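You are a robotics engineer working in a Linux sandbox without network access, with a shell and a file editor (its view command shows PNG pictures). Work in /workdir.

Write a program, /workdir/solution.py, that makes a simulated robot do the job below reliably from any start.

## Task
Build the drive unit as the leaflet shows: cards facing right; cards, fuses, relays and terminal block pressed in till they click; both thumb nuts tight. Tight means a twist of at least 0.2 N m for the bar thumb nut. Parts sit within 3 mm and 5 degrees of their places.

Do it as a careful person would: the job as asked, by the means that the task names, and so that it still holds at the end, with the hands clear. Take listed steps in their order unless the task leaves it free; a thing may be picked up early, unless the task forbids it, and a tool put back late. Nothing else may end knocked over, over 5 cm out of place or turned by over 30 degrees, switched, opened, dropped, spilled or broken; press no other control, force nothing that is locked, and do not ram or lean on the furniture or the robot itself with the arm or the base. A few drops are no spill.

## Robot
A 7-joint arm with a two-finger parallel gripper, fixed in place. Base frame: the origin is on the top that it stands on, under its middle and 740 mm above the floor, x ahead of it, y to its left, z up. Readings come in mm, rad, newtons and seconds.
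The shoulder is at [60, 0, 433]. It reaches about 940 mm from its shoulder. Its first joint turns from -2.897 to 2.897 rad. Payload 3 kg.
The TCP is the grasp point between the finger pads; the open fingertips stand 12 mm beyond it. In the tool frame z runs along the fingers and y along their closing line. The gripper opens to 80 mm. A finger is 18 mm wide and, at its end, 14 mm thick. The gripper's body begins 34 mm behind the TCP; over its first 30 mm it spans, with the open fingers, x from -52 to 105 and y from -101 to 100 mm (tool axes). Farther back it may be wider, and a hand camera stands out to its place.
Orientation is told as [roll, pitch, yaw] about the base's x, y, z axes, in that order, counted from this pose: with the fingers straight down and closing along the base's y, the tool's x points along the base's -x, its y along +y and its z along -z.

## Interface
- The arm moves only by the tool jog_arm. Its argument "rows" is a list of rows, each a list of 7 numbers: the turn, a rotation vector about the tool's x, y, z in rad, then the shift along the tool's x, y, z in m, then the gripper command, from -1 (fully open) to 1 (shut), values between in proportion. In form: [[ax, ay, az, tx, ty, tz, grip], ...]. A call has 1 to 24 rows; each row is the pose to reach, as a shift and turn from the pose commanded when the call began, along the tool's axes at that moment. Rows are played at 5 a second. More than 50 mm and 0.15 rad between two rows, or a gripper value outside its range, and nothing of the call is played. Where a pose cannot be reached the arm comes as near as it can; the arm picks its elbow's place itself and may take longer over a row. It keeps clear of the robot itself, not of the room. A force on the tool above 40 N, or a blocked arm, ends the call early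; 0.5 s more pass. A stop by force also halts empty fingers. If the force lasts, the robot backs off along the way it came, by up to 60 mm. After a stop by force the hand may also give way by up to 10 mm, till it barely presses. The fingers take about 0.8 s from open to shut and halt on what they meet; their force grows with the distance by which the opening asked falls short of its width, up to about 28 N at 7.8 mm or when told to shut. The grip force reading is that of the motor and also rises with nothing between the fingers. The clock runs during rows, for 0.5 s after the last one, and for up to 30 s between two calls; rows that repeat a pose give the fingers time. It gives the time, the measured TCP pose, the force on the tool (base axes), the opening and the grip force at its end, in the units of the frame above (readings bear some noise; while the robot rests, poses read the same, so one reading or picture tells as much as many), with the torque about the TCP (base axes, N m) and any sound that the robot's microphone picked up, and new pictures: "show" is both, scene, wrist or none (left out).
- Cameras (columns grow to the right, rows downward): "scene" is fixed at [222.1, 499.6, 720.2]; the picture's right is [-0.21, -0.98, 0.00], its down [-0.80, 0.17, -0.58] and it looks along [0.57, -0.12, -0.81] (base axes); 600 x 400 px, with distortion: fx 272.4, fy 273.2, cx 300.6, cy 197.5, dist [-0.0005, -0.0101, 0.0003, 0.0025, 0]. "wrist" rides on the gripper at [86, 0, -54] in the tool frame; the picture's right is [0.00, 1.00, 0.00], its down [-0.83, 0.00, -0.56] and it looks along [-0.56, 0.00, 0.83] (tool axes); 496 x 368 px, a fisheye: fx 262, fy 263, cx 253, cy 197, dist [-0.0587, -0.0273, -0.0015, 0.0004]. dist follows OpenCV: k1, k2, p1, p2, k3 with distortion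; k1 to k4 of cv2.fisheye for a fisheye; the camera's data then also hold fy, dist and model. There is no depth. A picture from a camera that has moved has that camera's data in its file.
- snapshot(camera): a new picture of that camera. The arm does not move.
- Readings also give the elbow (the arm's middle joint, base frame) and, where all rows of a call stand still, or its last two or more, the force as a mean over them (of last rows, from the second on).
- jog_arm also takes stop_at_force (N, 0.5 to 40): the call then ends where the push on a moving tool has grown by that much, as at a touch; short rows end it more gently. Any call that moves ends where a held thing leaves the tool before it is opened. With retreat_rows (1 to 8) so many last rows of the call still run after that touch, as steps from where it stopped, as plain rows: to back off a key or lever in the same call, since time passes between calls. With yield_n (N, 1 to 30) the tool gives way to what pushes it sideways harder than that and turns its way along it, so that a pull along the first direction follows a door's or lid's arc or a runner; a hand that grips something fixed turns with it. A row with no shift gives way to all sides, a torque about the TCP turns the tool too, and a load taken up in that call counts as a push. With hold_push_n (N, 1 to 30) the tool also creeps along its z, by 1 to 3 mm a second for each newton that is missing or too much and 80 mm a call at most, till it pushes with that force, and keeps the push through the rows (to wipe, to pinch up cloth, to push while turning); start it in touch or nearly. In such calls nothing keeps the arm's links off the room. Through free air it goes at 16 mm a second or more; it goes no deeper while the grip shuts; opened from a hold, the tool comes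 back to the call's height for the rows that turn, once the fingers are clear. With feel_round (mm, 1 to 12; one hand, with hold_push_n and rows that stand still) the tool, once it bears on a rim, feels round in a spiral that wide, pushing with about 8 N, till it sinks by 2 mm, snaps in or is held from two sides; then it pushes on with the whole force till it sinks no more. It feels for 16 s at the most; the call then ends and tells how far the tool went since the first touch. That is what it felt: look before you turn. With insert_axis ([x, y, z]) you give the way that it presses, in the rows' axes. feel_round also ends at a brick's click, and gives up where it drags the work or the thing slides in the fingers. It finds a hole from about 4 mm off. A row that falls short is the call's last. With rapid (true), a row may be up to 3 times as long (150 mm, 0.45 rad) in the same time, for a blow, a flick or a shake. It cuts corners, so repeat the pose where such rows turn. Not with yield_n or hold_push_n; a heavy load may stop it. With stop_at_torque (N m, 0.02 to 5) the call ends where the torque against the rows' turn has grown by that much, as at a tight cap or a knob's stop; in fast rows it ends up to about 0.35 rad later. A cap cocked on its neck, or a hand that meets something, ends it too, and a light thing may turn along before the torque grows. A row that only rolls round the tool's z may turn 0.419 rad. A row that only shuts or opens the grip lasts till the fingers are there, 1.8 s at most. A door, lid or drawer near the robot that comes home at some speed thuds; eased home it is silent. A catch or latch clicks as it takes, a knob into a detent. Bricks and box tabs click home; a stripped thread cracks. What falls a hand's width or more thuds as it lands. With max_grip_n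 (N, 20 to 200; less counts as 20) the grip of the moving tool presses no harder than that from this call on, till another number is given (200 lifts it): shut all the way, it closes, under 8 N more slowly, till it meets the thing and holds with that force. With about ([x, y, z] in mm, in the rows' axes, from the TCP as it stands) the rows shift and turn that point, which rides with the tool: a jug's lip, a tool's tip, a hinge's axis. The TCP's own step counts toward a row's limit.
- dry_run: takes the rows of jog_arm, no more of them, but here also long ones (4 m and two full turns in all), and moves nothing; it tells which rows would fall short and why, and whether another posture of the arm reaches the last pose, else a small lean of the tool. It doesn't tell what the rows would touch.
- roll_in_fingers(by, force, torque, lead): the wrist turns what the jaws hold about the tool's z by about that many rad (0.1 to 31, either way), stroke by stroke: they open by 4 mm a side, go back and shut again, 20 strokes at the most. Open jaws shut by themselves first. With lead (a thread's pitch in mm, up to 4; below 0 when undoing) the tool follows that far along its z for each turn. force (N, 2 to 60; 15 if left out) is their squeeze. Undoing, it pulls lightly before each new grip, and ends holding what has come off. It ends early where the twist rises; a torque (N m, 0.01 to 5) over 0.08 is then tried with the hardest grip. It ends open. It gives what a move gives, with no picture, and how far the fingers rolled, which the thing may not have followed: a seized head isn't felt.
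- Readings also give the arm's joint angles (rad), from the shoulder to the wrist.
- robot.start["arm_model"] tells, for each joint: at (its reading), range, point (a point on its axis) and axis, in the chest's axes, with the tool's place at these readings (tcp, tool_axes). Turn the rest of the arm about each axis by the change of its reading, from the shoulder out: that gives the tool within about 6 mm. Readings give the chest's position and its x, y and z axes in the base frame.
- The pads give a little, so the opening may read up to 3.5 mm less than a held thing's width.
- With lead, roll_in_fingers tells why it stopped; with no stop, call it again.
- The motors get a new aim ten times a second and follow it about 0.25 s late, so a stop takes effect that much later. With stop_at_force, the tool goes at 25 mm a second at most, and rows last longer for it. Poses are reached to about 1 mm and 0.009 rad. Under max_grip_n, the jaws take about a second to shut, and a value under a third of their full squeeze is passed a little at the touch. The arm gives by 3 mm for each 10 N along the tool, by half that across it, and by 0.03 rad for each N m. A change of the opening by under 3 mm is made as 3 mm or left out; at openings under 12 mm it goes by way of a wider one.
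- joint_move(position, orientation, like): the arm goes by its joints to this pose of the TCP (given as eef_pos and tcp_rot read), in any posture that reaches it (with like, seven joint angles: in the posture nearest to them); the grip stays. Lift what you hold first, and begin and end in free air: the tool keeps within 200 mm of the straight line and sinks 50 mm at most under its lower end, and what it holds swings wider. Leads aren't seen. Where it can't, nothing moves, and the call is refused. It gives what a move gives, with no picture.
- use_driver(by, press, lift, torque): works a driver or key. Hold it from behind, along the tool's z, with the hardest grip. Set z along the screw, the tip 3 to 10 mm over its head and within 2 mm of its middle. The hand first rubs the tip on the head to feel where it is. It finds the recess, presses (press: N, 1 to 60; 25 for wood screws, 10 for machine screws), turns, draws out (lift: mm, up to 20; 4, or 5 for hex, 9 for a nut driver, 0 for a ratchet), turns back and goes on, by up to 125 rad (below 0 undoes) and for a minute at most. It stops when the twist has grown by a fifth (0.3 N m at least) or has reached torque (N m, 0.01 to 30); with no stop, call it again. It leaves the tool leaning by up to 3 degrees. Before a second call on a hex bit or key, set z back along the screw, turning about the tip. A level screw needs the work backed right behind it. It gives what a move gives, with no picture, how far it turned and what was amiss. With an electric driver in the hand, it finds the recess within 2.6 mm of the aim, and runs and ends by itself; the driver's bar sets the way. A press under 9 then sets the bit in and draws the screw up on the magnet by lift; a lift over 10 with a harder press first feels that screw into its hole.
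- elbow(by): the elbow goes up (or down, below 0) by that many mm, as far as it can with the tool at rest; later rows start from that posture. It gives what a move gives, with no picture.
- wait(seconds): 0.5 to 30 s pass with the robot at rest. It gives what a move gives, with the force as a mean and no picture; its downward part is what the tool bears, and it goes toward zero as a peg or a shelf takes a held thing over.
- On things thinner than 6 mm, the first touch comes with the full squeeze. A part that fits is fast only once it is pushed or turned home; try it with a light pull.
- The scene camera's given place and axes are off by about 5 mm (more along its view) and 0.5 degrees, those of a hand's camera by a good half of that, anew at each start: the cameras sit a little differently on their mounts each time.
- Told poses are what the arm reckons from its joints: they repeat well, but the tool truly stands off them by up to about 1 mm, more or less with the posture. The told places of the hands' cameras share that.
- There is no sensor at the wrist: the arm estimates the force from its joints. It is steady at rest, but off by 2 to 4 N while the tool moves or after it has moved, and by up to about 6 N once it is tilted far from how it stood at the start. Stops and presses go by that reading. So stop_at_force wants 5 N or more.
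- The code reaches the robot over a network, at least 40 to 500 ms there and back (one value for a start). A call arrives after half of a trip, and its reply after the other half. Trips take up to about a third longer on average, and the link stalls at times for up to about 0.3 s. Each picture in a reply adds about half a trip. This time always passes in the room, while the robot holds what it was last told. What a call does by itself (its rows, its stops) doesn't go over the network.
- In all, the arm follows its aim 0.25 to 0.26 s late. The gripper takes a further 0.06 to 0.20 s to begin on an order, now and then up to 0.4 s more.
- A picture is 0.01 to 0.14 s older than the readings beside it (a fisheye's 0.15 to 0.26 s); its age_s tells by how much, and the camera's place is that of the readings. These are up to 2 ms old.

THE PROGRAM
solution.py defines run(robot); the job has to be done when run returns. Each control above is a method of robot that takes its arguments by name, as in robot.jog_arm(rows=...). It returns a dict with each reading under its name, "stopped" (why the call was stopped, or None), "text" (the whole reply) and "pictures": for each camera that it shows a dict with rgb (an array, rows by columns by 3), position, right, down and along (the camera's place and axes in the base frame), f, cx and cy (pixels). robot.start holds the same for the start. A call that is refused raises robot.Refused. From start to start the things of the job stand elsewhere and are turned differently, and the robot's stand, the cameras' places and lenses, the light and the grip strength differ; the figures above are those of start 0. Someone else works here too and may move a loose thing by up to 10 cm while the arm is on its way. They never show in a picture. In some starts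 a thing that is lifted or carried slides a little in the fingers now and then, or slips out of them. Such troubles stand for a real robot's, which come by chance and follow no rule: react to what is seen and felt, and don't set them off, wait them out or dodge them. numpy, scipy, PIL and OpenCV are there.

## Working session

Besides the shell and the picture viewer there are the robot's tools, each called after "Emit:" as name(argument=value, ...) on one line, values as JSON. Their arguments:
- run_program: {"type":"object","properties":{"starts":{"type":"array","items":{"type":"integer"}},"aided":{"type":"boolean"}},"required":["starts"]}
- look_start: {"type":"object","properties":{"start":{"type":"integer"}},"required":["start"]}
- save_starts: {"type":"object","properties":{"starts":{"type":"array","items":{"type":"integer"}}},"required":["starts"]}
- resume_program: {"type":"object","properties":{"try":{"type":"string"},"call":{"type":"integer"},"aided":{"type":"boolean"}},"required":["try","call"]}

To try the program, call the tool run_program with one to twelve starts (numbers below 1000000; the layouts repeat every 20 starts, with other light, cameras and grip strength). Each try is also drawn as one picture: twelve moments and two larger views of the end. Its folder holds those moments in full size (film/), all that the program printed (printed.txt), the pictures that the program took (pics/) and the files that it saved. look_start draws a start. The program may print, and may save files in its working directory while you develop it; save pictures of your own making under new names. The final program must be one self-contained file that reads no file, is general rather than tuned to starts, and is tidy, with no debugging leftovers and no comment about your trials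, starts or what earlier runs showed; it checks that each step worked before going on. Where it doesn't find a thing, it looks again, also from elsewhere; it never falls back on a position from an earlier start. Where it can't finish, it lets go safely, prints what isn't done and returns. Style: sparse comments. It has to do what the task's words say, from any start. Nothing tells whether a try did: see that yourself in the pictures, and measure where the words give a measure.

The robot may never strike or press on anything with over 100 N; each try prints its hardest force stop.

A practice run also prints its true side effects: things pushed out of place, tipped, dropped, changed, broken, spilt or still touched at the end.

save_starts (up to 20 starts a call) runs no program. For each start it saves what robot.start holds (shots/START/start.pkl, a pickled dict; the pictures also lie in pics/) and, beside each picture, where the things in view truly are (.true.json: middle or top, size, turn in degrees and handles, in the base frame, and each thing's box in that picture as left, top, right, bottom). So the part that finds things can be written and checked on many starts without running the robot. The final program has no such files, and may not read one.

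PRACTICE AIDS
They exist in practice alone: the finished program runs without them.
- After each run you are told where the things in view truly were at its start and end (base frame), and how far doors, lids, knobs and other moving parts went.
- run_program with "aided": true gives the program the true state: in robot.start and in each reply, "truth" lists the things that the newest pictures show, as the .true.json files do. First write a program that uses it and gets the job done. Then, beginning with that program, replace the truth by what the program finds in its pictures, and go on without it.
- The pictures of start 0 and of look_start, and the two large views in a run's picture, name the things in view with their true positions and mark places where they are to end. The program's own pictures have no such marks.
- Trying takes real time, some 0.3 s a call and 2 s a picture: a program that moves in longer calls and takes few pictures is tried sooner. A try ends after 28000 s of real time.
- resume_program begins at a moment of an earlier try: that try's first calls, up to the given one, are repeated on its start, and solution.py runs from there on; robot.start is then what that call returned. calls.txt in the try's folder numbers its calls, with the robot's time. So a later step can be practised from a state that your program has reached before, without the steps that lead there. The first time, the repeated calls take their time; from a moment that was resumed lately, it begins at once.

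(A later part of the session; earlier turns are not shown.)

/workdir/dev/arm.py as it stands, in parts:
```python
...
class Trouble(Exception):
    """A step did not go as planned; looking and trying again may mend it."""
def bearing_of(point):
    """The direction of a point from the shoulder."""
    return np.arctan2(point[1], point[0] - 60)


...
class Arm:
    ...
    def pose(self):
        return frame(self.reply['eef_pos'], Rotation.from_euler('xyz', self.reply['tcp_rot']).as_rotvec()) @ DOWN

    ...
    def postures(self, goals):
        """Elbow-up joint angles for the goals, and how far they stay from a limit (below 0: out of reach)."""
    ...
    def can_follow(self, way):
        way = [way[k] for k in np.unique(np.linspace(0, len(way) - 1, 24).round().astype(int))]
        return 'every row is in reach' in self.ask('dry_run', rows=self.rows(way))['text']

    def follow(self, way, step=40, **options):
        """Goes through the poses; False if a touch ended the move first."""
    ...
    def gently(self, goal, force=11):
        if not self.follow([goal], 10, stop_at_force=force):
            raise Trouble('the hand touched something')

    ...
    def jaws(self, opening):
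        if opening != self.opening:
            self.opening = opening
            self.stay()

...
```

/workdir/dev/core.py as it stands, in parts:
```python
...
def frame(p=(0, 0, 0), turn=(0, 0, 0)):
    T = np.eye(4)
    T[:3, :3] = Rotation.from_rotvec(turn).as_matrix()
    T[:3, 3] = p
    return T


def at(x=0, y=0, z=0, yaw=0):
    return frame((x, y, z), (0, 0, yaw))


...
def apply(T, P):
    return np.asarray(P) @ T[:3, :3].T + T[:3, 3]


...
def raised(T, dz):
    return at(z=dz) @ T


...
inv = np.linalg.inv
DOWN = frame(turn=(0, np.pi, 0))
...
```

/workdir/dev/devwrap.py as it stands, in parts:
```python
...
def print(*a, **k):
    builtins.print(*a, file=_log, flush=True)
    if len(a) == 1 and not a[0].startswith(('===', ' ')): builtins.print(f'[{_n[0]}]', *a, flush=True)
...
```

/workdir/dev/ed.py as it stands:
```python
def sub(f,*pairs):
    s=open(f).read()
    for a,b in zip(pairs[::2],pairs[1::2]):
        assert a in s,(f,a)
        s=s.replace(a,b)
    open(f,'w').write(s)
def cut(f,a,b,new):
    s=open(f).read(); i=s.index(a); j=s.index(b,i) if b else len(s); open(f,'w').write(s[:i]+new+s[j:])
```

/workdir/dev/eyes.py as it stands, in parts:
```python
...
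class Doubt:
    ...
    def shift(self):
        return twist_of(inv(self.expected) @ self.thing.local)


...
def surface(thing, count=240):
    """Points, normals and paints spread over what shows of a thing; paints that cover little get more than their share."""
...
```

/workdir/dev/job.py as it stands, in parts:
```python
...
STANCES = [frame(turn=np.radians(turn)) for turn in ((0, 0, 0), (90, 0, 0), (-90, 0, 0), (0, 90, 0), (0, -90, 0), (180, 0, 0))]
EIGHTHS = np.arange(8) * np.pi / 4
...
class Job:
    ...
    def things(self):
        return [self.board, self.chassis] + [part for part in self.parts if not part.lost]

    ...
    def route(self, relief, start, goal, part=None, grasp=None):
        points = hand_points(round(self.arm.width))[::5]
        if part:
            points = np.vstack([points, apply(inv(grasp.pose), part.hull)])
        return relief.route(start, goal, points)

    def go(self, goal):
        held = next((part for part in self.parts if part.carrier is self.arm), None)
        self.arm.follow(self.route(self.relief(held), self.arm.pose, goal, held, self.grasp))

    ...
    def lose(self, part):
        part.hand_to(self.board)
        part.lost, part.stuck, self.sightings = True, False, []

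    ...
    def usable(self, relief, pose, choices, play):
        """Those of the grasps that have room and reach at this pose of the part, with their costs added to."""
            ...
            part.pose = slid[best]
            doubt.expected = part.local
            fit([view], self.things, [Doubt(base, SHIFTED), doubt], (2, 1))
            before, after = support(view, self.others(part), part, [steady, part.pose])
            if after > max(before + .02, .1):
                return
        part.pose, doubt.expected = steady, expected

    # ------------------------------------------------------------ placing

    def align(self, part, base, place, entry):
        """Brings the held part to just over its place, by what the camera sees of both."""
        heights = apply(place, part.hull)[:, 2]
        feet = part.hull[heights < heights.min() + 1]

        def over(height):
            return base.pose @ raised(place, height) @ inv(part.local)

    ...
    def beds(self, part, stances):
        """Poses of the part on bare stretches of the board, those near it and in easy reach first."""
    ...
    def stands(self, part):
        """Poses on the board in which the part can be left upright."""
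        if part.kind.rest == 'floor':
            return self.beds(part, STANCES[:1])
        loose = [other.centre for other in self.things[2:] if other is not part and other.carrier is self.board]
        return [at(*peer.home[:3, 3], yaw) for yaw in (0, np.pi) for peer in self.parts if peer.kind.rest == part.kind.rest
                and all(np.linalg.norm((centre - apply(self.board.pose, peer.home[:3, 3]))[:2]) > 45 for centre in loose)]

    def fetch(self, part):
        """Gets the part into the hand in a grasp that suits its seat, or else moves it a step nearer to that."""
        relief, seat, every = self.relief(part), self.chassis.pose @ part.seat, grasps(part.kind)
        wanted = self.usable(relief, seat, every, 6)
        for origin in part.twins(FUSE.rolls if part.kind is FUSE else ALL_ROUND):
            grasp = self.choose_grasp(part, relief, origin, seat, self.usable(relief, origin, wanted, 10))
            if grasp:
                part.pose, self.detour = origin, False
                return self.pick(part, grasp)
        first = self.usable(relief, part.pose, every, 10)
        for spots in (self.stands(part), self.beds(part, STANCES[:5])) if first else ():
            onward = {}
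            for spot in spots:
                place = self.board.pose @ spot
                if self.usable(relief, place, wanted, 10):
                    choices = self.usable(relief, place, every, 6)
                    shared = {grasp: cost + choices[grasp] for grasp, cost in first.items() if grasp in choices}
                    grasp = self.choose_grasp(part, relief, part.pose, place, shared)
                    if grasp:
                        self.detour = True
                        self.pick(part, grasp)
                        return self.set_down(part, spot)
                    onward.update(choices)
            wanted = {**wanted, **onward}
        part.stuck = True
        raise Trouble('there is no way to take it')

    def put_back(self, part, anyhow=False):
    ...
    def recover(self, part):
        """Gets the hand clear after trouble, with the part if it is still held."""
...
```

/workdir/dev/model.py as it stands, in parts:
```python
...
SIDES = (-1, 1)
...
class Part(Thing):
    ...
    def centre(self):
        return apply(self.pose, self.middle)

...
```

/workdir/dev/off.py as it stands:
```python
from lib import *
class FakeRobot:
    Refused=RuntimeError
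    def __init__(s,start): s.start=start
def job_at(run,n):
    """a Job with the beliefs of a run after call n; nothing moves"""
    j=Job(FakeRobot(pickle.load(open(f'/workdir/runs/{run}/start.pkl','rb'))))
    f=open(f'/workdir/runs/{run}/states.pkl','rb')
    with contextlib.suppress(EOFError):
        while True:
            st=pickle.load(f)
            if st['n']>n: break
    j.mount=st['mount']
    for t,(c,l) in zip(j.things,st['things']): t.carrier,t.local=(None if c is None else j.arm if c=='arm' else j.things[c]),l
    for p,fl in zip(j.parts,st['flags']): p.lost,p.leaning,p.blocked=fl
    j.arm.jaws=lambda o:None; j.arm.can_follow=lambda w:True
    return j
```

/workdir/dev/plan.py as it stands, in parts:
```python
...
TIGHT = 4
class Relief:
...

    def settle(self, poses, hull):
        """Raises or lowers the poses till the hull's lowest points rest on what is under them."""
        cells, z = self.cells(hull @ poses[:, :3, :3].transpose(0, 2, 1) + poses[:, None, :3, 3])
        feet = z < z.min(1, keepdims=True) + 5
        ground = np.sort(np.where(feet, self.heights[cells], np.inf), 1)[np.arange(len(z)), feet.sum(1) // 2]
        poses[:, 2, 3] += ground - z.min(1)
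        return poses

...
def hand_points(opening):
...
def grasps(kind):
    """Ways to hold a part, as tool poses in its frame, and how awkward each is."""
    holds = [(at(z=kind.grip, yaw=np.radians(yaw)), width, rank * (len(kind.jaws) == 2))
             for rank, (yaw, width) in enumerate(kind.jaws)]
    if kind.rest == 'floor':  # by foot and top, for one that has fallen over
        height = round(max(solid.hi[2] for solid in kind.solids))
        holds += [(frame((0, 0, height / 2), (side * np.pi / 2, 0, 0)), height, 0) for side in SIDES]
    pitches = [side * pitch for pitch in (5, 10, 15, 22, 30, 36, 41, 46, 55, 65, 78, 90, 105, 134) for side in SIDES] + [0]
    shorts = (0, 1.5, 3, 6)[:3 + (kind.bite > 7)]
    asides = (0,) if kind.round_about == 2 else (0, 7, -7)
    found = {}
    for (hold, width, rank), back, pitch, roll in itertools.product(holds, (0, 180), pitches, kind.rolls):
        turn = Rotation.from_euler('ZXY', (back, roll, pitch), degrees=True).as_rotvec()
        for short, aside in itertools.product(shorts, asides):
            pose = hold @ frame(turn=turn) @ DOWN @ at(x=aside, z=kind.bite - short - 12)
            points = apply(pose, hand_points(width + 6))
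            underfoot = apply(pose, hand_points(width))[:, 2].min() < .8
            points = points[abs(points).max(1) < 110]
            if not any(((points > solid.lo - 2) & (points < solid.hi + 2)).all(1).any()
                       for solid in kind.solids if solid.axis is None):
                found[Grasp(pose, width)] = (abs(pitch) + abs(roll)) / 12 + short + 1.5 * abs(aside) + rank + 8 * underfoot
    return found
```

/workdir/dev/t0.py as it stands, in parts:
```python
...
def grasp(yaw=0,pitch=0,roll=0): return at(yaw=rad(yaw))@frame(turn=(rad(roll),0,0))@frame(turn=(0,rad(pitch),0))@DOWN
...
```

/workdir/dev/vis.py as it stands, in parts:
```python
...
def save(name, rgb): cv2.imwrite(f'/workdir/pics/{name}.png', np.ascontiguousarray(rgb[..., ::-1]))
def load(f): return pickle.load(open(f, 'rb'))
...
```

View /workdir/pics/q46.png

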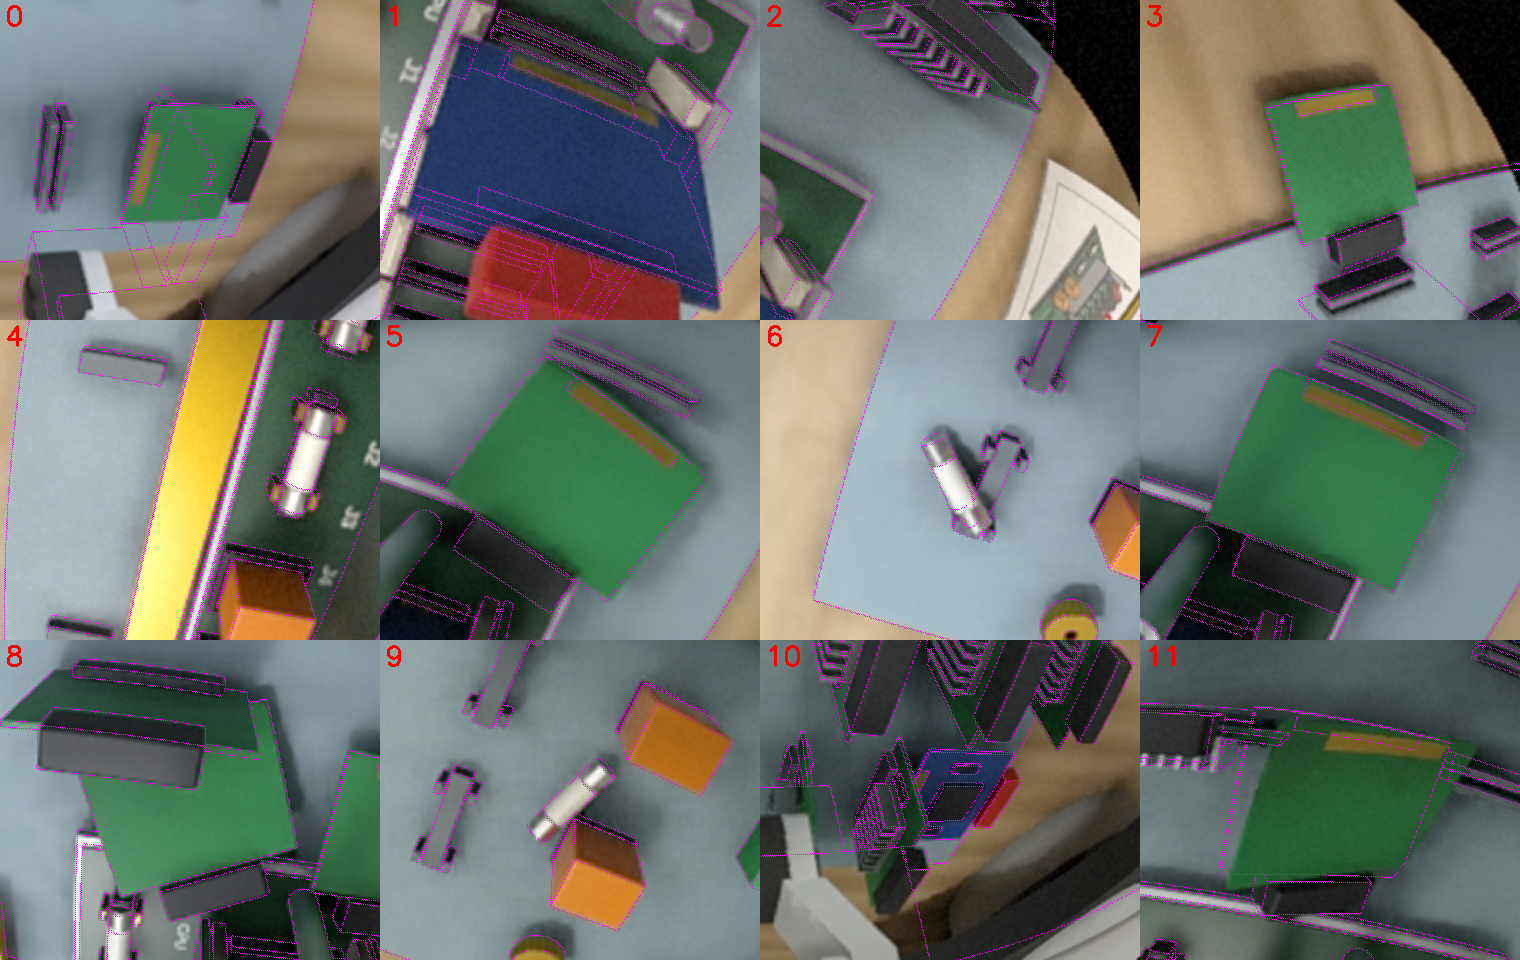

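View /workdir/pics/q46b.png

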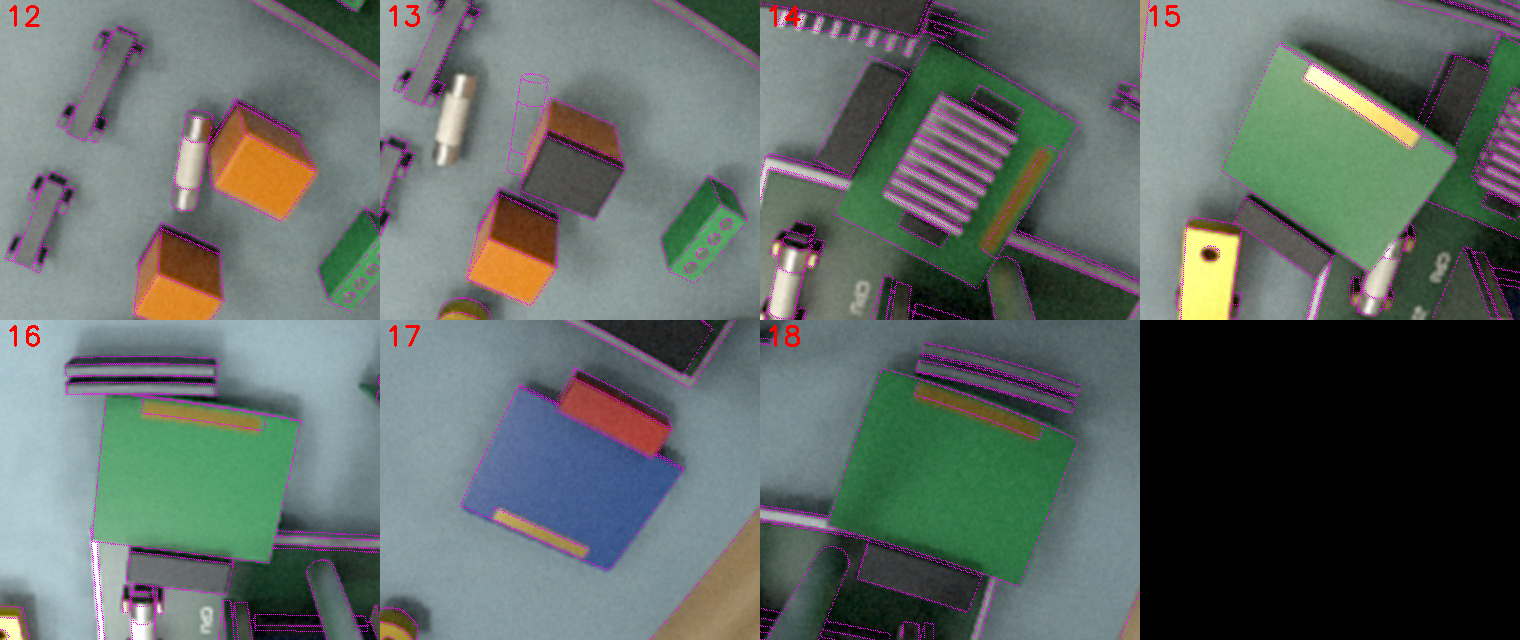

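```bash
cd /workdir; grep -H "slipped out" runs/0{24,27,30}_*/printed.txt | cut -c1-100; cd dev; cat > q48.py <<'E'
"""why no grasp: counts per stuck case"""
from off import *
import sys
cases=pickle.load(open('stuck.pkl','rb'))
for i,(run,k,n) in enumerate(cases):
    if sys.argv[1:] and str(i) not in sys.argv[1:]: continue
    j=job_at(run,n+1); p=j.parts[k]; p.lost=False; t=time.time()
    relief=j.relief(p); every=grasps(p.kind)
    down=[g for g in every if (p.pose@g.pose)[2,2]<-.5]
    room=[g for g in down if all(relief.room(p.pose@g.pose,g.width+gap)>0 for gap in (TIGHT,-2))]
    first=j.usable(relief,p.pose,every,10)
    wanted=j.usable(relief,j.chassis.pose@p.seat,every,6)
    print(i,run[4:],p.name[:5],'kit',j.board.pose[:2,3].round(),'every',len(every),'down',len(down),'room',len(room),'first',len(first),'wanted',len(wanted),'stands',len(j.stands(p)),'beds',len(j.beds(p,STANCES[:1]))//8,'r',round(np.linalg.norm(p.centre[:2]-(60,0))),round(time.time()-t,1))
E
export OMP_NUM_THREADS=1 OPENBLAS_NUM_THREADS=1; python3 q48.py
```

```text
runs/024_start103/printed.txt:[481] thumb nut: it slipped out of the fingers
runs/024_start103/printed.txt:[630] thumb nut: it slipped out of the fingers
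runs/024_start109/printed.txt:[619] thumb nut: it slipped out of the fingers
runs/027_start111/printed.txt:[164] capacitor: it slipped out of the fingers
runs/027_start113/printed.txt:[104] relay: it slipped out of the fingers
runs/027_start113/printed.txt:[369] axis card: it slipped out of the fingers
runs/027_start113/printed.txt:[534] thumb nut: it slipped out of the fingers
runs/030_start122/printed.txt:[103] relay: it slipped out of the fingers
runs/030_start122/printed.txt:[412] axis card: it slipped out of the fingers
runs/030_start124/printed.txt:[24] fuse: it slipped out of the fingers
0 start41 axis  kit [486. 197.] every 382 down 110 room 54 first 0 wanted 216 stands 10 beds 4 r 192 2.0
1 start43 proce kit [488. 225.] every 382 down 12 room 0 first 0 wanted 216 stands 2 beds 4 r 391 1.2
2 start43 axis  kit [488. 225.] every 382 down 306 room 303 first 93 wanted 0 stands 4 beds 4 r 221 0.9
3 start43 axis  kit [487. 224.] every 382 down 110 room 0 first 0 wanted 212 stands 8 beds 4 r 219 0.6
4 start43 clamp kit [487. 224.] every 662 down 656 room 0 first 0 wanted 377 stands 2 beds 0 r 498 3.1
5 start44 axis  kit [488. 227.] every 382 down 110 room 0 first 0 wanted 173 stands 8 beds 4 r 312 0.5
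6 start46 fuse kit [487. 225.] every 5220 down 3420 room 0 first 0 wanted 63 stands 4 beds 4 r 774 8.5
7 start46 axis  kit [487. 226.] every 382 down 128 room 0 first 0 wanted 172 stands 8 beds 4 r 311 0.5
8 start46 axis  kit [487. 226.] every 382 down 110 room 0 first 0 wanted 192 stands 10 beds 4 r 344 0.5
9 start47 fuse kit [487. 227.] every 5220 down 3420 room 0 first 0 wanted 63 stands 4 beds 4 r 730 3.7
10 start47 proce kit [487. 227.] every 382 down 92 room 40 first 0 wanted 216 stands 2 beds 2 r 179 0.7
11 start47 axis  kit [484. 226.] every 382 down 58 room 0 first 0 wanted 192 stands 6 beds 2 r 312 0.5
12 start50 fuse kit [451. 263.] every 5220 down 3420 room 0 first 0 wanted 62 stands 4 beds 4 r 693 3.2
13 start50 relay kit [452. 263.] every 2784 down 96 room 0 first 0 wanted 315 stands 0 beds 0 r 686 4.8
14 start50 axis  kit [452. 263.] every 382 down 92 room 0 first 0 wanted 192 stands 10 beds 2 r 317 0.5
15 start50 axis  kit [452. 262.] every 382 down 58 room 0 first 0 wanted 217 stands 12 beds 2 r 370 0.5
16 start52 axis  kit [523. 192.] every 382 down 110 room 0 first 0 wanted 224 stands 12 beds 4 r 377 0.5
17 start55 proce kit [ 504. -186.] every 382 down 110 room 8 first 6 wanted 219 stands 2 beds 4 r 655 0.6
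18 start55 axis  kit [ 504. -187.] every 382 down 110 room 0 first 0 wanted 164 stands 8 beds 0 r 310 0.5
```

```bash
cd /workdir/dev; cat > q49.py <<'E'
from off import *
cases=pickle.load(open('stuck.pkl','rb'))
run,k,n=cases[17]
j=job_at(run,n+1); p=j.parts[k]; p.lost=False
relief=j.relief(p); every=grasps(p.kind)
first=j.usable(relief,p.pose,every,10)
for g,c in first.items(): print(g.pose[:3,3],g.pose[:3,2],round(c,1))
wanted=j.usable(relief,j.chassis.pose@p.seat,every,6)
for spot in j.beds(p,STANCES[:5]):
    if spot[2,0]>-.9: continue
    place=j.board.pose@spot
    a=j.usable(relief,place,wanted,10); b=j.usable(relief,place,first,6)
    print(apply(spot,p.middle),spot[:2,2],len(a),len(b))
for i in (0,10):
    run,k,n=cases[i]; j=job_at(run,n+1); p=j.parts[k]; p.lost=False; relief=j.relief(p); every=grasps(p.kind)
    room=[g for g in every if (p.pose@g.pose)[2,2]<-.5 and all(relief.room(p.pose@g.pose,g.width+gap)>0 for gap in (TIGHT,-2))]
    print(i,sorted({(round(np.degrees(np.arccos(-g.pose[2,2])))) for g in room}), (p.pose@room[0].pose)[:3,3])
    c=(p.pose@room[0].pose)[:3,3]
    for tilt in (0,10,20,30,40):
        out=[]
        for yaw in (0,180):
            b=bearing_of(c); T=at(*c,b)@frame(turn=(0,np.radians(tilt),0))@at(yaw=np.radians(yaw))@DOWN
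            out.append(j.arm.postures([T,raised(T,55)])[1])
        print(tilt,T[:3,2],out)
E
export OMP_NUM_THREADS=1 OPENBLAS_NUM_THREADS=1; python3 q49.py; grep -n "def surface" -A22 eyes.py
```

```text
[-10.02   0.    74.06] [0.97 0.   0.26] 31.1
[-7.   0.  69.5] [ 1. -0. -0.] 21.0
[-7.   0.  76.5] [ 1. -0. -0.] 21.0
[-8.5  0.  69.5] [ 1. -0. -0.] 11.4
[-8.5  0.  76.5] [ 1. -0. -0.] 22.5
[-10.02   0.    74.06] [ 0.97 -0.    0.26] 30.8
[235.   60.   13.8] [1. 0.] 0 4
[235.   60.   13.8] [0.71 0.71] 0 1
[235.   60.   13.8] [0. 1.] 0 2
[235.   60.   13.8] [-0.71  0.71] 0 0
[235.   60.   13.8] [-1.  0.] 0 2
[235.   60.   13.8] [-0.71 -0.71] 0 3
[235.   60.   13.8] [-0. -1.] 0 0
[235.   60.   13.8] [ 0.71 -0.71] 0 4
[235.   40.   13.8] [1. 0.] 0 4
[235.   40.   13.8] [0.71 0.71] 0 1
[235.   40.   13.8] [0. 1.] 0 0
[235.   40.   13.8] [-0.71  0.71] 0 0
[235.   40.   13.8] [-1.  0.] 0 2
[235.   40.   13.8] [-0.71 -0.71] 0 2
[235.   40.   13.8] [-0. -1.] 0 0
[235.   40.   13.8] [ 0.71 -0.71] 0 4
[235.    0.   13.8] [1. 0.] 0 4
[235.    0.   13.8] [0.71 0.71] 0 2
[235.    0.   13.8] [0. 1.] 0 0
[235.    0.   13.8] [-0.71  0.71] 0 4
[235.    0.   13.8] [-1.  0.] 0 2
[235.    0.   13.8] [-0.71 -0.71] 0 0
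[235.    0.   13.8] [-0. -1.] 0 4
[235.    0.   13.8] [ 0.71 -0.71] 0 4
[235.  -20.   13.8] [1. 0.] 0 4
[235.  -20.   13.8] [0.71 0.71] 0 2
[235.  -20.   13.8] [0. 1.] 0 0
[235.  -20.   13.8] [-0.71  0.71] 0 2
[235.  -20.   13.8] [-1.  0.] 0 4
[235.  -20.   13.8] [-0.71 -0.71] 0 0
[235.  -20.   13.8] [-0. -1.] 0 4
[235.  -20.   13.8] [ 0.71 -0.71] 0 4
0 [30, 36, 41, 46, 55, 65, 78, 90, 105] [225.88   2.67  38.48]
0 [-0. -0. -1.] [array([-1., -1.]), array([-1., -1.])]
10 [-0.17 -0.   -0.98] [array([-1., -1.]), array([-1., -1.])]
20 [-0.34 -0.01 -0.94] [array([ 0.05, -1.  ]), array([ 0.05, -1.  ])]
30 [-0.5  -0.01 -0.87] [array([0.14, 0.04]), array([0.14, 0.04])]
40 [-0.64 -0.01 -0.77] [array([0.25, 0.15]), array([0.25, 0.15])]
10 [36, 41, 46, 55, 65, 78, 90] [205.08  19.34  29.69]
0 [-0. -0. -1.] [array([-1., -1.]), array([-1., -1.])]
10 [-0.17 -0.02 -0.98] [array([-1., -1.]), array([-1., -1.])]
20 [-0.34 -0.05 -0.94] [array([ 0.03, -1.  ]), array([ 0.03, -1.  ])]
30 [-0.5  -0.07 -0.87] [array([0.11, 0.  ]), array([0.12, 0.  ])]
40 [-0.64 -0.08 -0.77] [array([0.22, 0.12]), array([0.22, 0.12])]
121:def surface(thing, count=240):
122-    """Points, normals and paints spread over what shows of a thing; paints that cover little get more than their share."""
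123-    random = np.random.default_rng(0)
124-    rows = []
125-    for solid in thing.solids:
126-        size = solid.hi - solid.lo
127-        faces = size.prod() / size
128-        axis = random.choice(3, 200, p=faces / faces.sum())
129-        normal = np.eye(3)[axis] * random.choice(SIDES, (200, 1))
130-        unit = np.where(normal != 0, normal, random.uniform(-1, 1, (200, 3)))
131-        if solid.axis is not None:
132-            across = np.arange(3) != solid.axis
133-            unit[:, across] *= (abs(unit[:, across]).max(1) / np.linalg.norm(unit[:, across], axis=1))[:, None]
134-            normal = np.where((axis == solid.axis)[:, None], normal, unit * across)
135-        rows.append(np.c_[solid.lo + size * (unit + 1) / 2, normal, np.full((200, 2), (PAINT_NUMBER[solid.paint], faces.sum()))])
136-    rows = np.vstack(rows)
137-    for solid, reach in itertools.product(thing.solids, (.5, 5)):
138-        rows = rows[~solid.contains(rows[:, :3] + reach * rows[:, 3:6])]
139-    paint = rows[:, 6].astype(int)
140-    share = rows[:, 7] / np.bincount(paint, rows[:, 7])[paint] ** .7
141-    chosen = random.choice(len(rows), count, p=share / share.sum())
142-    return rows[chosen, :3], rows[chosen, 3:6], paint[chosen]
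143-
```

```bash
cd /workdir/dev; sed -n 143,274p eyes.py; cat devwrap.py
```

```text
def top_view(things, count=240):
    """The same for the kit, set at the origin, and the table round it, seen from above."""
    points = np.random.default_rng(0).uniform((-400, -212, 0), (400, 188, 0), (count, 3))
    paints = np.full(count, PAINT_NUMBER['wood'])
    for thing in things:
        for solid in thing.solids:
            top, probes = apply(thing.pose, solid.hull)[:, 2].max(), apply(inv(thing.pose), points)
            probes[:, 2] = solid.hull[:, 2].mean()
            covered = solid.contains(probes) & (points[:, 2] < top)
            points[covered, 2], paints[covered] = top, PAINT_NUMBER[solid.paint]
    return points, np.tile((0, 0, 1), (count, 1)), paints


def painted(lens, bodies):
    """Range, paint and ray for each pixel of a picture of half the size; beyond the bodies is wood."""
    depth, label, rays = render(lens, bodies, 4, np.array([0, 0, lens.shape[1] // 4, lens.shape[0] // 4]))
    paints = [PAINT_NUMBER['wood']] + [PAINT_NUMBER[solid.paint] for solids, _ in bodies for solid in solids]
    return depth, np.array(paints)[label // 8], rays


class Evidence:
    """For each paint and pixel: how much better that paint explains it than the known things do."""

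    def __init__(self, view, known):
        self.view = view
        depth, expected, rays = painted(view.lens, view.bodies(known))
        self.depth = np.where((expected == PAINT_NUMBER['mask']) | (rays[2] < np.cos(1.02)), 0, depth)

        image = cv2.resize(view.rgb, depth.shape[::-1], interpolation=cv2.INTER_AREA).astype(np.float32)
        board = (expected == PAINT_NUMBER['board']) & (self.depth > 0)
        measured = board.sum() > 1000
        if measured:
            scale = USUAL_BOARD / np.median(image[board], 0)
            match = palette(.025, .3, 255 * scale)[:, tone(image * scale)]
        else:
            match = palette(.07, .8, 255)[:, tone(image)]
        rival = np.where(cv2.erode(np.uint8(board), np.ones((3, 3))), 3e-5, 2e-4)
        rival = np.maximum(rival, match[PAINT_NUMBER['steel']] * (expected == PAINT_NUMBER['wood']) * measured)
        for number in np.unique(expected):
            rival = np.maximum(rival, match[number] * cv2.dilate(np.uint8(expected == number), np.ones((3, 3))))
        self.gain = np.float32(np.clip(np.log((match + 2e-5) / rival), -2, 2))

    def likeness(self, thing):
        """How well the thing's colours show where it is thought to be (up to 2)."""
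        gains = self.covered(thing)
        return gains.sum() / max(len(gains), 20)

    def covered(self, thing):
        """The gains of the pixels that the thing would fill."""
        depth, paint, _ = painted(self.view.lens, self.view.bodies([thing])[:1])
        shown = (depth < np.minimum(self.depth + 4, 5e3)) & (paint != PAINT_NUMBER['mask'])
        return self.gain[(paint[shown], *np.nonzero(shown))]

    def weigh(self, poses, points, normals, paints):
        """For each pose: the gain summed over its visible surface, and the amount of that surface."""
        poses = (inv(self.view.camera) @ poses).astype(np.float32)
        turn = poses[:, :3, :3].transpose(0, 2, 1)
        seen = points.astype(np.float32) @ turn + poses[:, None, :3, 3]
        far = np.linalg.norm(seen, axis=2)
        u, v = np.moveaxis(self.view.lens.project(seen) / 2 + .25, 2, 0).astype(int)
        inside = (u >= 0) & (v >= 0) & (u < self.depth.shape[1]) & (v < self.depth.shape[0])
        u, v = u * inside, v * inside
        facing = np.maximum(-(seen * (normals.astype(np.float32) @ turn)).sum(2) / far, 0)
        facing *= inside & (far < self.depth[v, u] + 4)
        return (facing * self.gain[paints, v, u]).sum(1), facing.sum(1)


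class Pattern:
    """Judges poses by how the picture's tints correlate with the paints, whatever the cast and the exposure."""

    def __init__(self, view):
        self.view = view
        self.tints = cv2.GaussianBlur(self.tint(view.rgb), (0, 0), 2)

    @staticmethod
    def tint(rgb):
        logs = np.log(np.float32(rgb) + 12)
        return logs - .9 * logs.mean(-1, keepdims=True)

    def weigh(self, poses, points, normals, paints):
        poses = (inv(self.view.camera) @ poses).astype(np.float32)
        seen = points.astype(np.float32) @ poses[:, :3, :3].transpose(0, 2, 1) + poses[:, None, :3, 3]
        u, v = np.moveaxis(self.view.lens.project(seen), 2, 0).astype(int)
        inside = (u >= 0) & (v >= 0) & (u < self.tints.shape[1]) & (v < self.tints.shape[0])
        inside &= seen[..., 2] > .5 * np.linalg.norm(seen, axis=2)
        shown = inside.sum(1)
        a, b = (x - (x * inside[..., None]).sum(1, keepdims=True) / np.maximum(shown, 1)[:, None, None]
                for x in (self.tints[v * inside, u * inside], self.tint(list(PAINTS.values()))[paints]))
        ab, aa, bb = (np.einsum('npc,npc,np->n', x, y, inside) for x, y in ((a, b), (a, a), (b, b)))
        return ab * np.sqrt(shown / (aa + 1) / (bb + 1)), shown


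def search(evidence, cloud, poses, jitter, settle=lambda poses: poses):
    """The pose that the evidence favours, bred from many rough ones, and how well it fits (up to 2)."""
    random = np.random.default_rng(len(poses))
    for generation in range(12):
        poses = settle(poses)
        sample = [a[:80] for a in cloud] if generation < 2 else cloud
        gain, shown = sum(np.array(e.weigh(poses, *sample)) for e in evidence)
        order = np.argsort(-gain)
        best, quality = poses[order[0]], gain[order[0]] / max(shown[order[0]], 5)
        kept = poses[order[:max(30, 400 >> generation)]]
        poses = np.repeat(kept, 1600 // len(kept) if generation < 3 else 20, 0)
        twist = random.normal(size=(len(poses), 6)) * jitter * .8 ** generation * random.random((len(poses), 1))
        poses[:, :3, :3] = Rotation.from_rotvec(twist[:, 3:]).as_matrix() @ poses[:, :3, :3]
        poses[:, :3, 3] += twist[:, :3]
        poses = np.concatenate([kept, poses])
    return best, quality


def scatter(middle, radius, count, stances=(np.eye(4),)):
    """Poses strewn round a point, turned any way about the vertical."""
    random = np.random.default_rng(count)
    poses = np.tile(np.eye(4), (count, 1, 1))
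    yaw = Rotation.from_rotvec(np.outer(random.uniform(-np.pi, np.pi, count), (0, 0, 1))).as_matrix()
    poses[:, :3, :3] = yaw @ np.array(stances)[random.integers(len(stances), size=count), :3, :3]
    poses[:, :3, 3] = middle + random.uniform(-radius, radius, (count, 3)) * (1, 1, 0)
    return poses


def sweep(evidence, relief, part, centre, radius, stances, passed=()):
    """The likeliest resting pose of a part near a point, but not at the points already passed over."""
    def settle(poses):
        for point in passed:
            poses = poses[np.linalg.norm((poses @ np.r_[part.middle, 1])[:, :2] - point[:2], axis=1) > 25]
        return relief.settle(poses, part.hull)

    poses = scatter(centre, radius, 3000 + int(1.3 * radius ** 2), stances)
    poses[:, :3, 3] -= poses[:, :3, :3] @ part.middle
    return search(evidence, surface(part), poses, (6, 6, 0, 0, 0, .4), settle)


# ================================================================ DEV ONLY
import pickle, time as _time, os, sys, traceback
np.set_printoptions(suppress=True, precision=2, linewidth=250); _U = np.array([1, 1, 1, 1e3, 1e3, 1e3])
import builtins
_log = open('log.txt', 'w')
def print(*a, **k):
    builtins.print(*a, file=_log, flush=True)
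    if len(a) == 1 and not a[0].startswith(('===', ' ')): builtins.print(f'[{_n[0]}]', *a, flush=True)
_n = [0]
_skip = ('time', 'eef_pos', 'tcp_rot', 'ft_force', 'ft_torque', 'grip_width', 'finger_force', 'joint angles', 'elbow', 'chest position', 'chest axes', "joints allow a turn about the tool's z of", 'mean force')
class _Spy:
    def __init__(s, robot): s._r = robot; s.Refused = robot.Refused; s.start = robot.start; s.n = 0; s.job = None; s.t0 = _time.time(); s.log = open('states.pkl', 'wb')
    def __getattr__(s, name):
        def f(**kw):
            s.n += 1; _n[0] = s.n; t = _time.time()
            try: r = getattr(s._r, name)(**kw)
            except s.Refused as e: print(s.n, name, 'REFUSED', e); raise
            if name == 'dry_run': print(s.n, 'dry', r['text'][:200].replace('\n', '|'), f'{_time.time()-t:.1f}s'); return r
            j = s.job; K = inv(j.chassis.pose); who = [x.name for x in traceback.extract_stack()[:-1] if x.name in vars(Job)]
            extra = '|'.join(l for l in r['text'].split('\n') if l.split(':')[0] not in _skip and 'picture' not in l and 'stops so far' not in l)
            held = [p for p in j.parts if p.carrier is j.arm]; old = j.arm.reply; j.arm.reply = r
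            where = ('seat', (twist_of(inv(j.chassis.pose @ held[0].seat) @ held[0].pose) * _U).round(1)) if held else ('tcp', apply(K, r['eef_pos']).round(1))
            print(s.n, f"{r['time']:.0f}s", '.'.join(who[-2:]), name[:4] if name != 'jog_arm' else len(kw['rows']), *where, 'F', (K[:3, :3] @ r['ft_force']).round(1), 'w', r['grip_width'],
                  *(['q', np.round(r['joint angles'], 1)] if who and who[-1] in ('go', 'withdraw') else []), *(['T', np.round(r['ft_torque'], 2)] if 'tighten' in who else []), extra[:330], flush=True)
            T = [t for t in r.get('truth', []) if 'centre' in t]
            if who and who[-1] in ('tighten', 'run_down') and T: t = min(T, key=lambda t: np.linalg.norm(np.subtract(t['centre'], r['eef_pos']))); print('   nut', t['centre'], t['yaw'])
            if who and who[-1] in ('recover', 'look') and ('recover' in who or 'hunt' in who) and T: print('   truth', [(t['name'], t['centre'], t['yaw'], t.get('tilt')) for t in T if min(np.linalg.norm(apply(p.pose, p.hull.mean(0)) - t['centre']) for p in j.parts) > 12])
            j.arm.reply = old; pickle.dump(dict(_state(j), n=s.n), s.log); s.log.flush()
            return r
        return f
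def _all(j): return [j.board, j.chassis, *j.parts]
def _state(j): return dict(flags=[(p.lost, p.leaning, p.blocked) for p in j.parts], mount=j.mount, things=[('arm' if t.carrier is j.arm else _all(j).index(t.carrier) if t.carrier else None, t.local) for t in _all(j)], opening=j.arm.opening, grasp=j.grasp and (j.grasp.pose, j.grasp.width), doubt=j.grip_doubt and (_all(j).index(j.grip_doubt.thing), j.grip_doubt.expected, j.grip_doubt.information))
_likeness = Evidence.likeness
def likeness(*a):
    r = _likeness(*a)
    if sys._getframe(1).f_code.co_name == 'confirm': print('   colour', round(r, 2))
    return r
Evidence.likeness = likeness
_look, _fit, _support, _choose = Job.look, fit, support, Job.choose_grasp
def look(j):
    v = _look(j); s = j.arm.robot; r = j.arm.reply
    pickle.dump(dict(pic=r['pictures']['wrist'], r={k: x for k, x in r.items() if k != 'pictures'}, state=_state(j), who=[x.name for x in traceback.extract_stack() if x.name in vars(Job)]), open(f'v{s.n:04d}.pkl', 'wb')); return v
def fit(view, things, doubts, scales):
    t = _time.time(); H = _fit(view, things, doubts, scales)
    if len(view) > 1: return H
    print('   fit', *[f'{d.thing.name} {(d.shift * _U).round(1)}' for d in doubts], f'{_time.time()-t:.1f}s'); return H
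def support(view, others, thing, *a):
    r = _support(view, others, thing, *a); print('   like', thing.name, (r * 100).round().astype(int)); return r
def choose(j, part, *a, **k):
    g = _choose(j, part, *a, **k); print('   grasp', g and (Rotation.from_matrix((g.pose @ inv(DOWN))[:3, :3]).as_euler('ZXY', degrees=True).round(), g.pose[:3, 3].round(1), g.width)); return g
Job.look, Job.choose_grasp = look, choose
_init, _install, _find, _cal = Job.__init__, Job.install, Job.find_kit, Job.calibrate
def init(j, robot):
    _init(j, robot); robot.job = j
def find(j):
    if not RESUME: return _find(j)
    st = _resumed(); j.mount = st['mount']; j.arm.opening = st['opening']; j.arm.robot.n = st['n']
    for t, (c, l) in zip(_all(j), st['things']): t.carrier, t.local = (None if c is None else j.arm if c == 'arm' else _all(j)[c]), l
    for p, f in zip(j.parts, st.get('flags', ())): p.lost, p.leaning, p.blocked = f
    if st['grasp']:
        j.grasp = Grasp(*st['grasp']); j.grip_doubt = Doubt(_all(j)[st['doubt'][0]], np.ones(6)); j.grip_doubt.expected, j.grip_doubt.information = st['doubt'][1:]
    if 'experiment' in globals(): experiment(j); raise Trouble('experiment over')
def _resumed():
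    f = open(RESUME[0] + '/states.pkl', 'rb'); last = None
    with contextlib.suppress(EOFError):
        while True:
            st = pickle.load(f)
            if st['n'] > RESUME[1]: return dict(st, n=RESUME[1], opening=last["opening"])
            last = st
    return last
def cal(j):
    if not RESUME: _cal(j); print('MOUNT', twist_of(j.mount) * _U, 'board', twist_of(j.board.pose))
def install(j, part):
    k = j.parts.index(part); s = j.arm.robot
    if part.carrier is j.chassis and not (RESUME and 'again' in globals() and k == again) or ONLY and k not in ONLY: part.skipped = True; return True
    print(f'=== part {k} {part.name} call {s.n} real {_time.time()-s.t0:.0f}s cpu {_time.process_time():.0f}s')
    j.arm.robot.skip = False
    r = _install(j, part)
    if not r: print(f'FAILED {k}')
    return r
_withdraw = Job.withdraw
def withdraw(j):
    if j.arm.robot.__dict__.get('last') != j.arm.robot.n: _withdraw(j)
    j.arm.robot.last = j.arm.robot.n
Job.__init__, Job.install, Job.find_kit, Job.calibrate, Job.withdraw = init, install, find, cal, withdraw
_run = run
def run(robot):
    s = _Spy(robot)
    if RESUME: s.start = dict(pickle.load(open(RESUME[0] + '/start.pkl', 'rb')), **{k: v for k, v in robot.start.items() if k not in ('pictures', 'arm_model')}); s.last = RESUME[1]
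    pickle.dump(s.start, open('start.pkl', 'wb'))
    _run(s); print(f'END real {_time.time()-s.t0:.0f}s cpu {_time.process_time():.0f}s')
    sys.stdout.flush()
```

```bash
cd /workdir/dev; cat > e60.py <<'E'
from ed import *
sub('plan.py','''    def settle(self, poses, hull):''','''    def free_run(self, points, way):
        """How far the points can slide along a direction before more of them run into things."""
        lengths = np.arange(0, 125, 3)
        cells, z = self.cells(points + lengths[:, None, None] * way)
        hits = (z < self.heights[cells] - 2.5).sum(1)
        return lengths[np.cumsum(hits > np.minimum.accumulate(hits) + 1) == 0][-1]

    def settle(self, poses, hull):''',
'(5, 10, 15, 22, 30, 36, 41, 46, 55, 65, 78, 90, 105, 134)','(5, 10, 15, 22, 30, 36, 41, 46, 55, 65, 78, 90, 105, 120, 134)')
sub('job.py','''    # ------------------------------------------------------------ placing
''','''    def shoves(self, part):
        """Shifts along the board after which there is room to take the part, the most promising first."""
        relief, every = self.relief(part), grasps(part.kind)
        steep = [grasp for grasp in sorted(every, key=every.get) if (part.pose @ grasp.pose)[2, 2] < -.8]
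        sample = {grasp: every[grasp] for grasp in steep[:240:1 + min(len(steep), 240) // 80]}
        points, found = apply(part.pose, np.vstack([surface(part)[0], part.hull])), []
        for angle in np.arange(16) * np.pi / 8:
            way = (self.board.pose @ at(yaw=angle))[:3, 0]
            free = relief.free_run(points, way)
            for length in {min(length, free) for length in (20, 35, 55, 80, 110)} if free > 9 else ():
                x, y, _ = apply(inv(self.board.pose), part.centre + length * way)
                costs = list(self.usable(relief, frame(length * way) @ part.pose, sample, 14).values())
                if costs and abs(x) < 335 and abs(y + 12) < 135:
                    found.append((min(costs) / 4 - np.log(len(costs)) + length / 40, way, length))
        return [shove[1:] for shove in sorted(found, key=lambda shove: shove[0])]

    def pusher(self, part, way, length):
        """Where the shut fingers can come down behind the part and push it that far; None if nowhere."""
        relief, beside = self.relief(part), self.relief()
        foot = apply(part.pose, part.hull)[:, 2].min()
        leans = [(0, 0)] + [side * np.array(lean) for lean in ((0, .25), (.25, 0), (0, .5)) for side in SIDES]
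        for lift, lean, yaw in itertools.product((2, 6, 11), leans, EIGHTHS[::2]):
            hand = at(*part.centre[:2], 0, np.arctan2(way[1], way[0]) + yaw) @ frame(turn=(*lean, 0)) @ DOWN @ at(z=-12)
            hand = raised(hand, foot + lift - apply(hand, hand_points(0))[:, 2].min())
            back = next((back for back in range(10, 130, 3) if beside.room(frame(-back * way) @ hand, 0) > 1), None)
            if back:
                track = [frame((step - back) * way) @ hand for step in np.linspace(0, length + 3, 12)]
                if (beside.room(raised(frame(9 * way) @ track[0], 4), 0) < 0 < min(relief.room(pose, 0) for pose in track)
                        and self.arm.postures(track + [raised(pose, 40) for pose in track])[1].min() > .02
                        and self.arm.can_follow(self.route(beside, self.arm.pose, track[0])[::2] + track[::4])):
                    return track[0]
        return None

    def shove(self, part):
        """Pushes a part that the hand has no room to take to where it has."""
        for way, length in self.shoves(part)[:25]:
            start = self.pusher(part, way, length)
            if start is not None:
                self.arm.jaws(0)
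                self.go(raised(start, 35))
                self.arm.settle(raised(start, 35), 1.8)
                self.lose(part)
                self.arm.gently(start)
                self.arm.follow([frame((length + 3) * way) @ start], 10, stop_at_force=10)
                part.pose = frame(self.arm.pose[:3, 3] - start[:3, 3]) @ part.pose
                self.arm.shift(-4 * way)
                return self.recover(part)
        part.stuck = True
        raise Trouble('there is no way to take it')

    # ------------------------------------------------------------ placing
''','''            wanted = {**wanted, **onward}
        part.stuck = True
        raise Trouble('there is no way to take it')
''','''            wanted = {**wanted, **onward}
        self.shove(part)
''')
E
python3 e60.py; cat > q50.py <<'E'
"""shove plans for the stuck cases"""
from off import *
import sys
cases=pickle.load(open('stuck.pkl','rb'))
for i,(run,k,n) in enumerate(cases):
    if sys.argv[1:] and str(i) not in sys.argv[1:]: continue
    j=job_at(run,n+1); p=j.parts[k]; p.lost=False; t=time.time(); B=inv(j.board.pose)
    first=j.usable(j.relief(p),p.pose,grasps(p.kind),10)
    S=j.shoves(p); t1=time.time(); out='none'
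    for m,(way,length) in enumerate(S[:25]):
        s=j.pusher(p,way,length)
        if s is not None:
            out=f'#{m} shift {B[:3,:3]@way*length} tcp {(B@s)[:3,3].round()} x {(B@s)[:3,0]} z {(B@s)[:3,2]}'; break
    print(i,run[4:],p.name[:5],apply(p.local,p.middle).round(),'first',len(first),'shoves',len(S),out,f'{t1-t:.0f}s {time.time()-t1:.0f}s',flush=True)
E
export OMP_NUM_THREADS=1 OPENBLAS_NUM_THREADS=1; python3 q50.py
```

```text
0 start41 axis  [-286.   57.   25.] first 0 shoves 1 none 1s 1s
1 start43 proce [-92.  18.  75.] first 0 shoves 0 none 1s 0s
2 start43 axis  [-258.   58.   44.] first 93 shoves 36 #1 shift [20.  0.  0.] tcp [-370.   52.   34.] x [0.   0.88 0.48] z [ 0.    0.48 -0.88] 4s 3s
3 start43 axis  [-366.  -54.   10.] first 0 shoves 0 none 2s 0s
4 start43 clamp [-21. -91.  12.] first 0 shoves 0 none 2s 0s
5 start44 axis  [-162.   59.   19.] first 0 shoves 0 none 0s 0s
6 start46 fuse [ 267. -121.   14.] first 0 shoves 9 none 7s 6s
7 start46 axis  [-164.   53.   18.] first 0 shoves 0 none 0s 0s
8 start46 axis  [-166.  -34.   22.] first 0 shoves 0 none 0s 0s
9 start47 fuse [238. -65.  13.] first 0 shoves 3 none 1s 3s
10 start47 proce [-307.   52.   24.] first 0 shoves 0 none 2s 0s
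11 start47 axis  [-184.   -4.   22.] first 0 shoves 0 none 0s 0s
12 start50 fuse [213. -64.  12.] first 0 shoves 8 none 1s 8s
13 start50 relay [209. -47.  27.] first 0 shoves 0 none 3s 0s
14 start50 axis  [-166.  -19.   22.] first 0 shoves 0 none 0s 0s
15 start50 axis  [-138.  -87.   23.] first 0 shoves 2 none 0s 2s
16 start52 axis  [-165.  -39.   18.] first 0 shoves 0 none 0s 0s
17 start55 proce [199.  59.  13.] first 8 shoves 31 #1 shift [  7.65 -18.48   0.  ] tcp [181. 108.  25.] x [ 0.38 -0.92 -0.  ] z [-0.23 -0.09 -0.97] 1s 1s
18 start55 axis  [-165.   52.   17.] first 0 shoves 0 none 0s 0s
```

```bash
cd /workdir/dev; cat > q51.py <<'E'
"""top views of stuck cases and free runs"""
from off import *
import sys
cases=pickle.load(open('stuck.pkl','rb')); ims=[]
for i,(run,k,n) in enumerate(cases):
    if sys.argv[1:] and str(i) not in sys.argv[1:]: continue
    j=job_at(run,n+1); p=j.parts[k]; p.lost=False; B=inv(j.board.pose); relief=j.relief(p)
    points=apply(p.pose,np.vstack([surface(p)[0],p.hull]))
    runs=[relief.free_run(points,(j.board.pose@at(yaw=a))[:3,0]) for a in np.arange(16)*np.pi/8]
    print(i,np.array(runs))
    H=relief.heights; im=cv2.applyColorMap(np.uint8(np.clip(np.sqrt(H.clip(0))*24,0,255)),cv2.COLORMAP_TURBO)[...,::-1].copy()
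    c=apply(p.local,p.middle)[:2]+(560,380); x0,y0=(c-(125,125)).astype(int)
    im=cv2.resize(im[y0:y0+250,x0:x0+250],None,fx=1.5,fy=1.5,interpolation=cv2.INTER_NEAREST)
    for s in p.solids:
        q=(apply(relief.to_cells@p.pose,s.hull)[:,:2]-(x0,y0))*1.5; cv2.polylines(im,[cv2.convexHull(q.astype(np.int32))],True,(255,255,255),1)
    im=im[::-1].copy(); cv2.putText(im,str(i),(5,25),0,.9,(255,0,0),2); ims.append(im)
ims+=[ims[0]*0]*(-len(ims)%4)
save('q51',np.vstack([np.hstack(ims[r:r+4]) for r in range(0,len(ims),4)]))
E
export OMP_NUM_THREADS=1 OPENBLAS_NUM_THREADS=1; python3 q51.py 0 5 6 7 8 9 11 12 13 14 15 16
```

```text
0 [ 0  0  0  0  0  0  6  0  3  3  3  0 69  3  0  0]
5 [ 0  0  0  6 63 15  6  9  9  9  6  6  6  0  0  0]
6 [  6   0   0   0   0   0   0   3  15 123 123 123 123 123 123   6]
7 [ 3  3  3  9 72 12  6  3  3  3  6  6  6  6  3  3]
8 [ 6  6  9  9 12  6  0  0  0  0  0  0  0  0  6  6]
9 [  3   3   0   0   0   0   0  12  12  15  36  30  24  27  33 123]
11 [ 3  3  3  6 12 12  6  3  3  3  3  3  0  0  0  0]
12 [12  0  0  0  0  0  0  0  0 99 39 24 27 27 42 15]
13 [ 3 24 30 45 42 45 69 51 48 51  3  0  0  0  0  0]
14 [3 3 0 0 0 3 0 3 3 3 3 6 3 6 3 3]
15 [ 15   0   3   0   0   0   3   6  48 123 123 123   6   3   3   3]
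16 [ 0  0  3  6 18  0  0  0  0  0  0  0 24  6  3  0]
```

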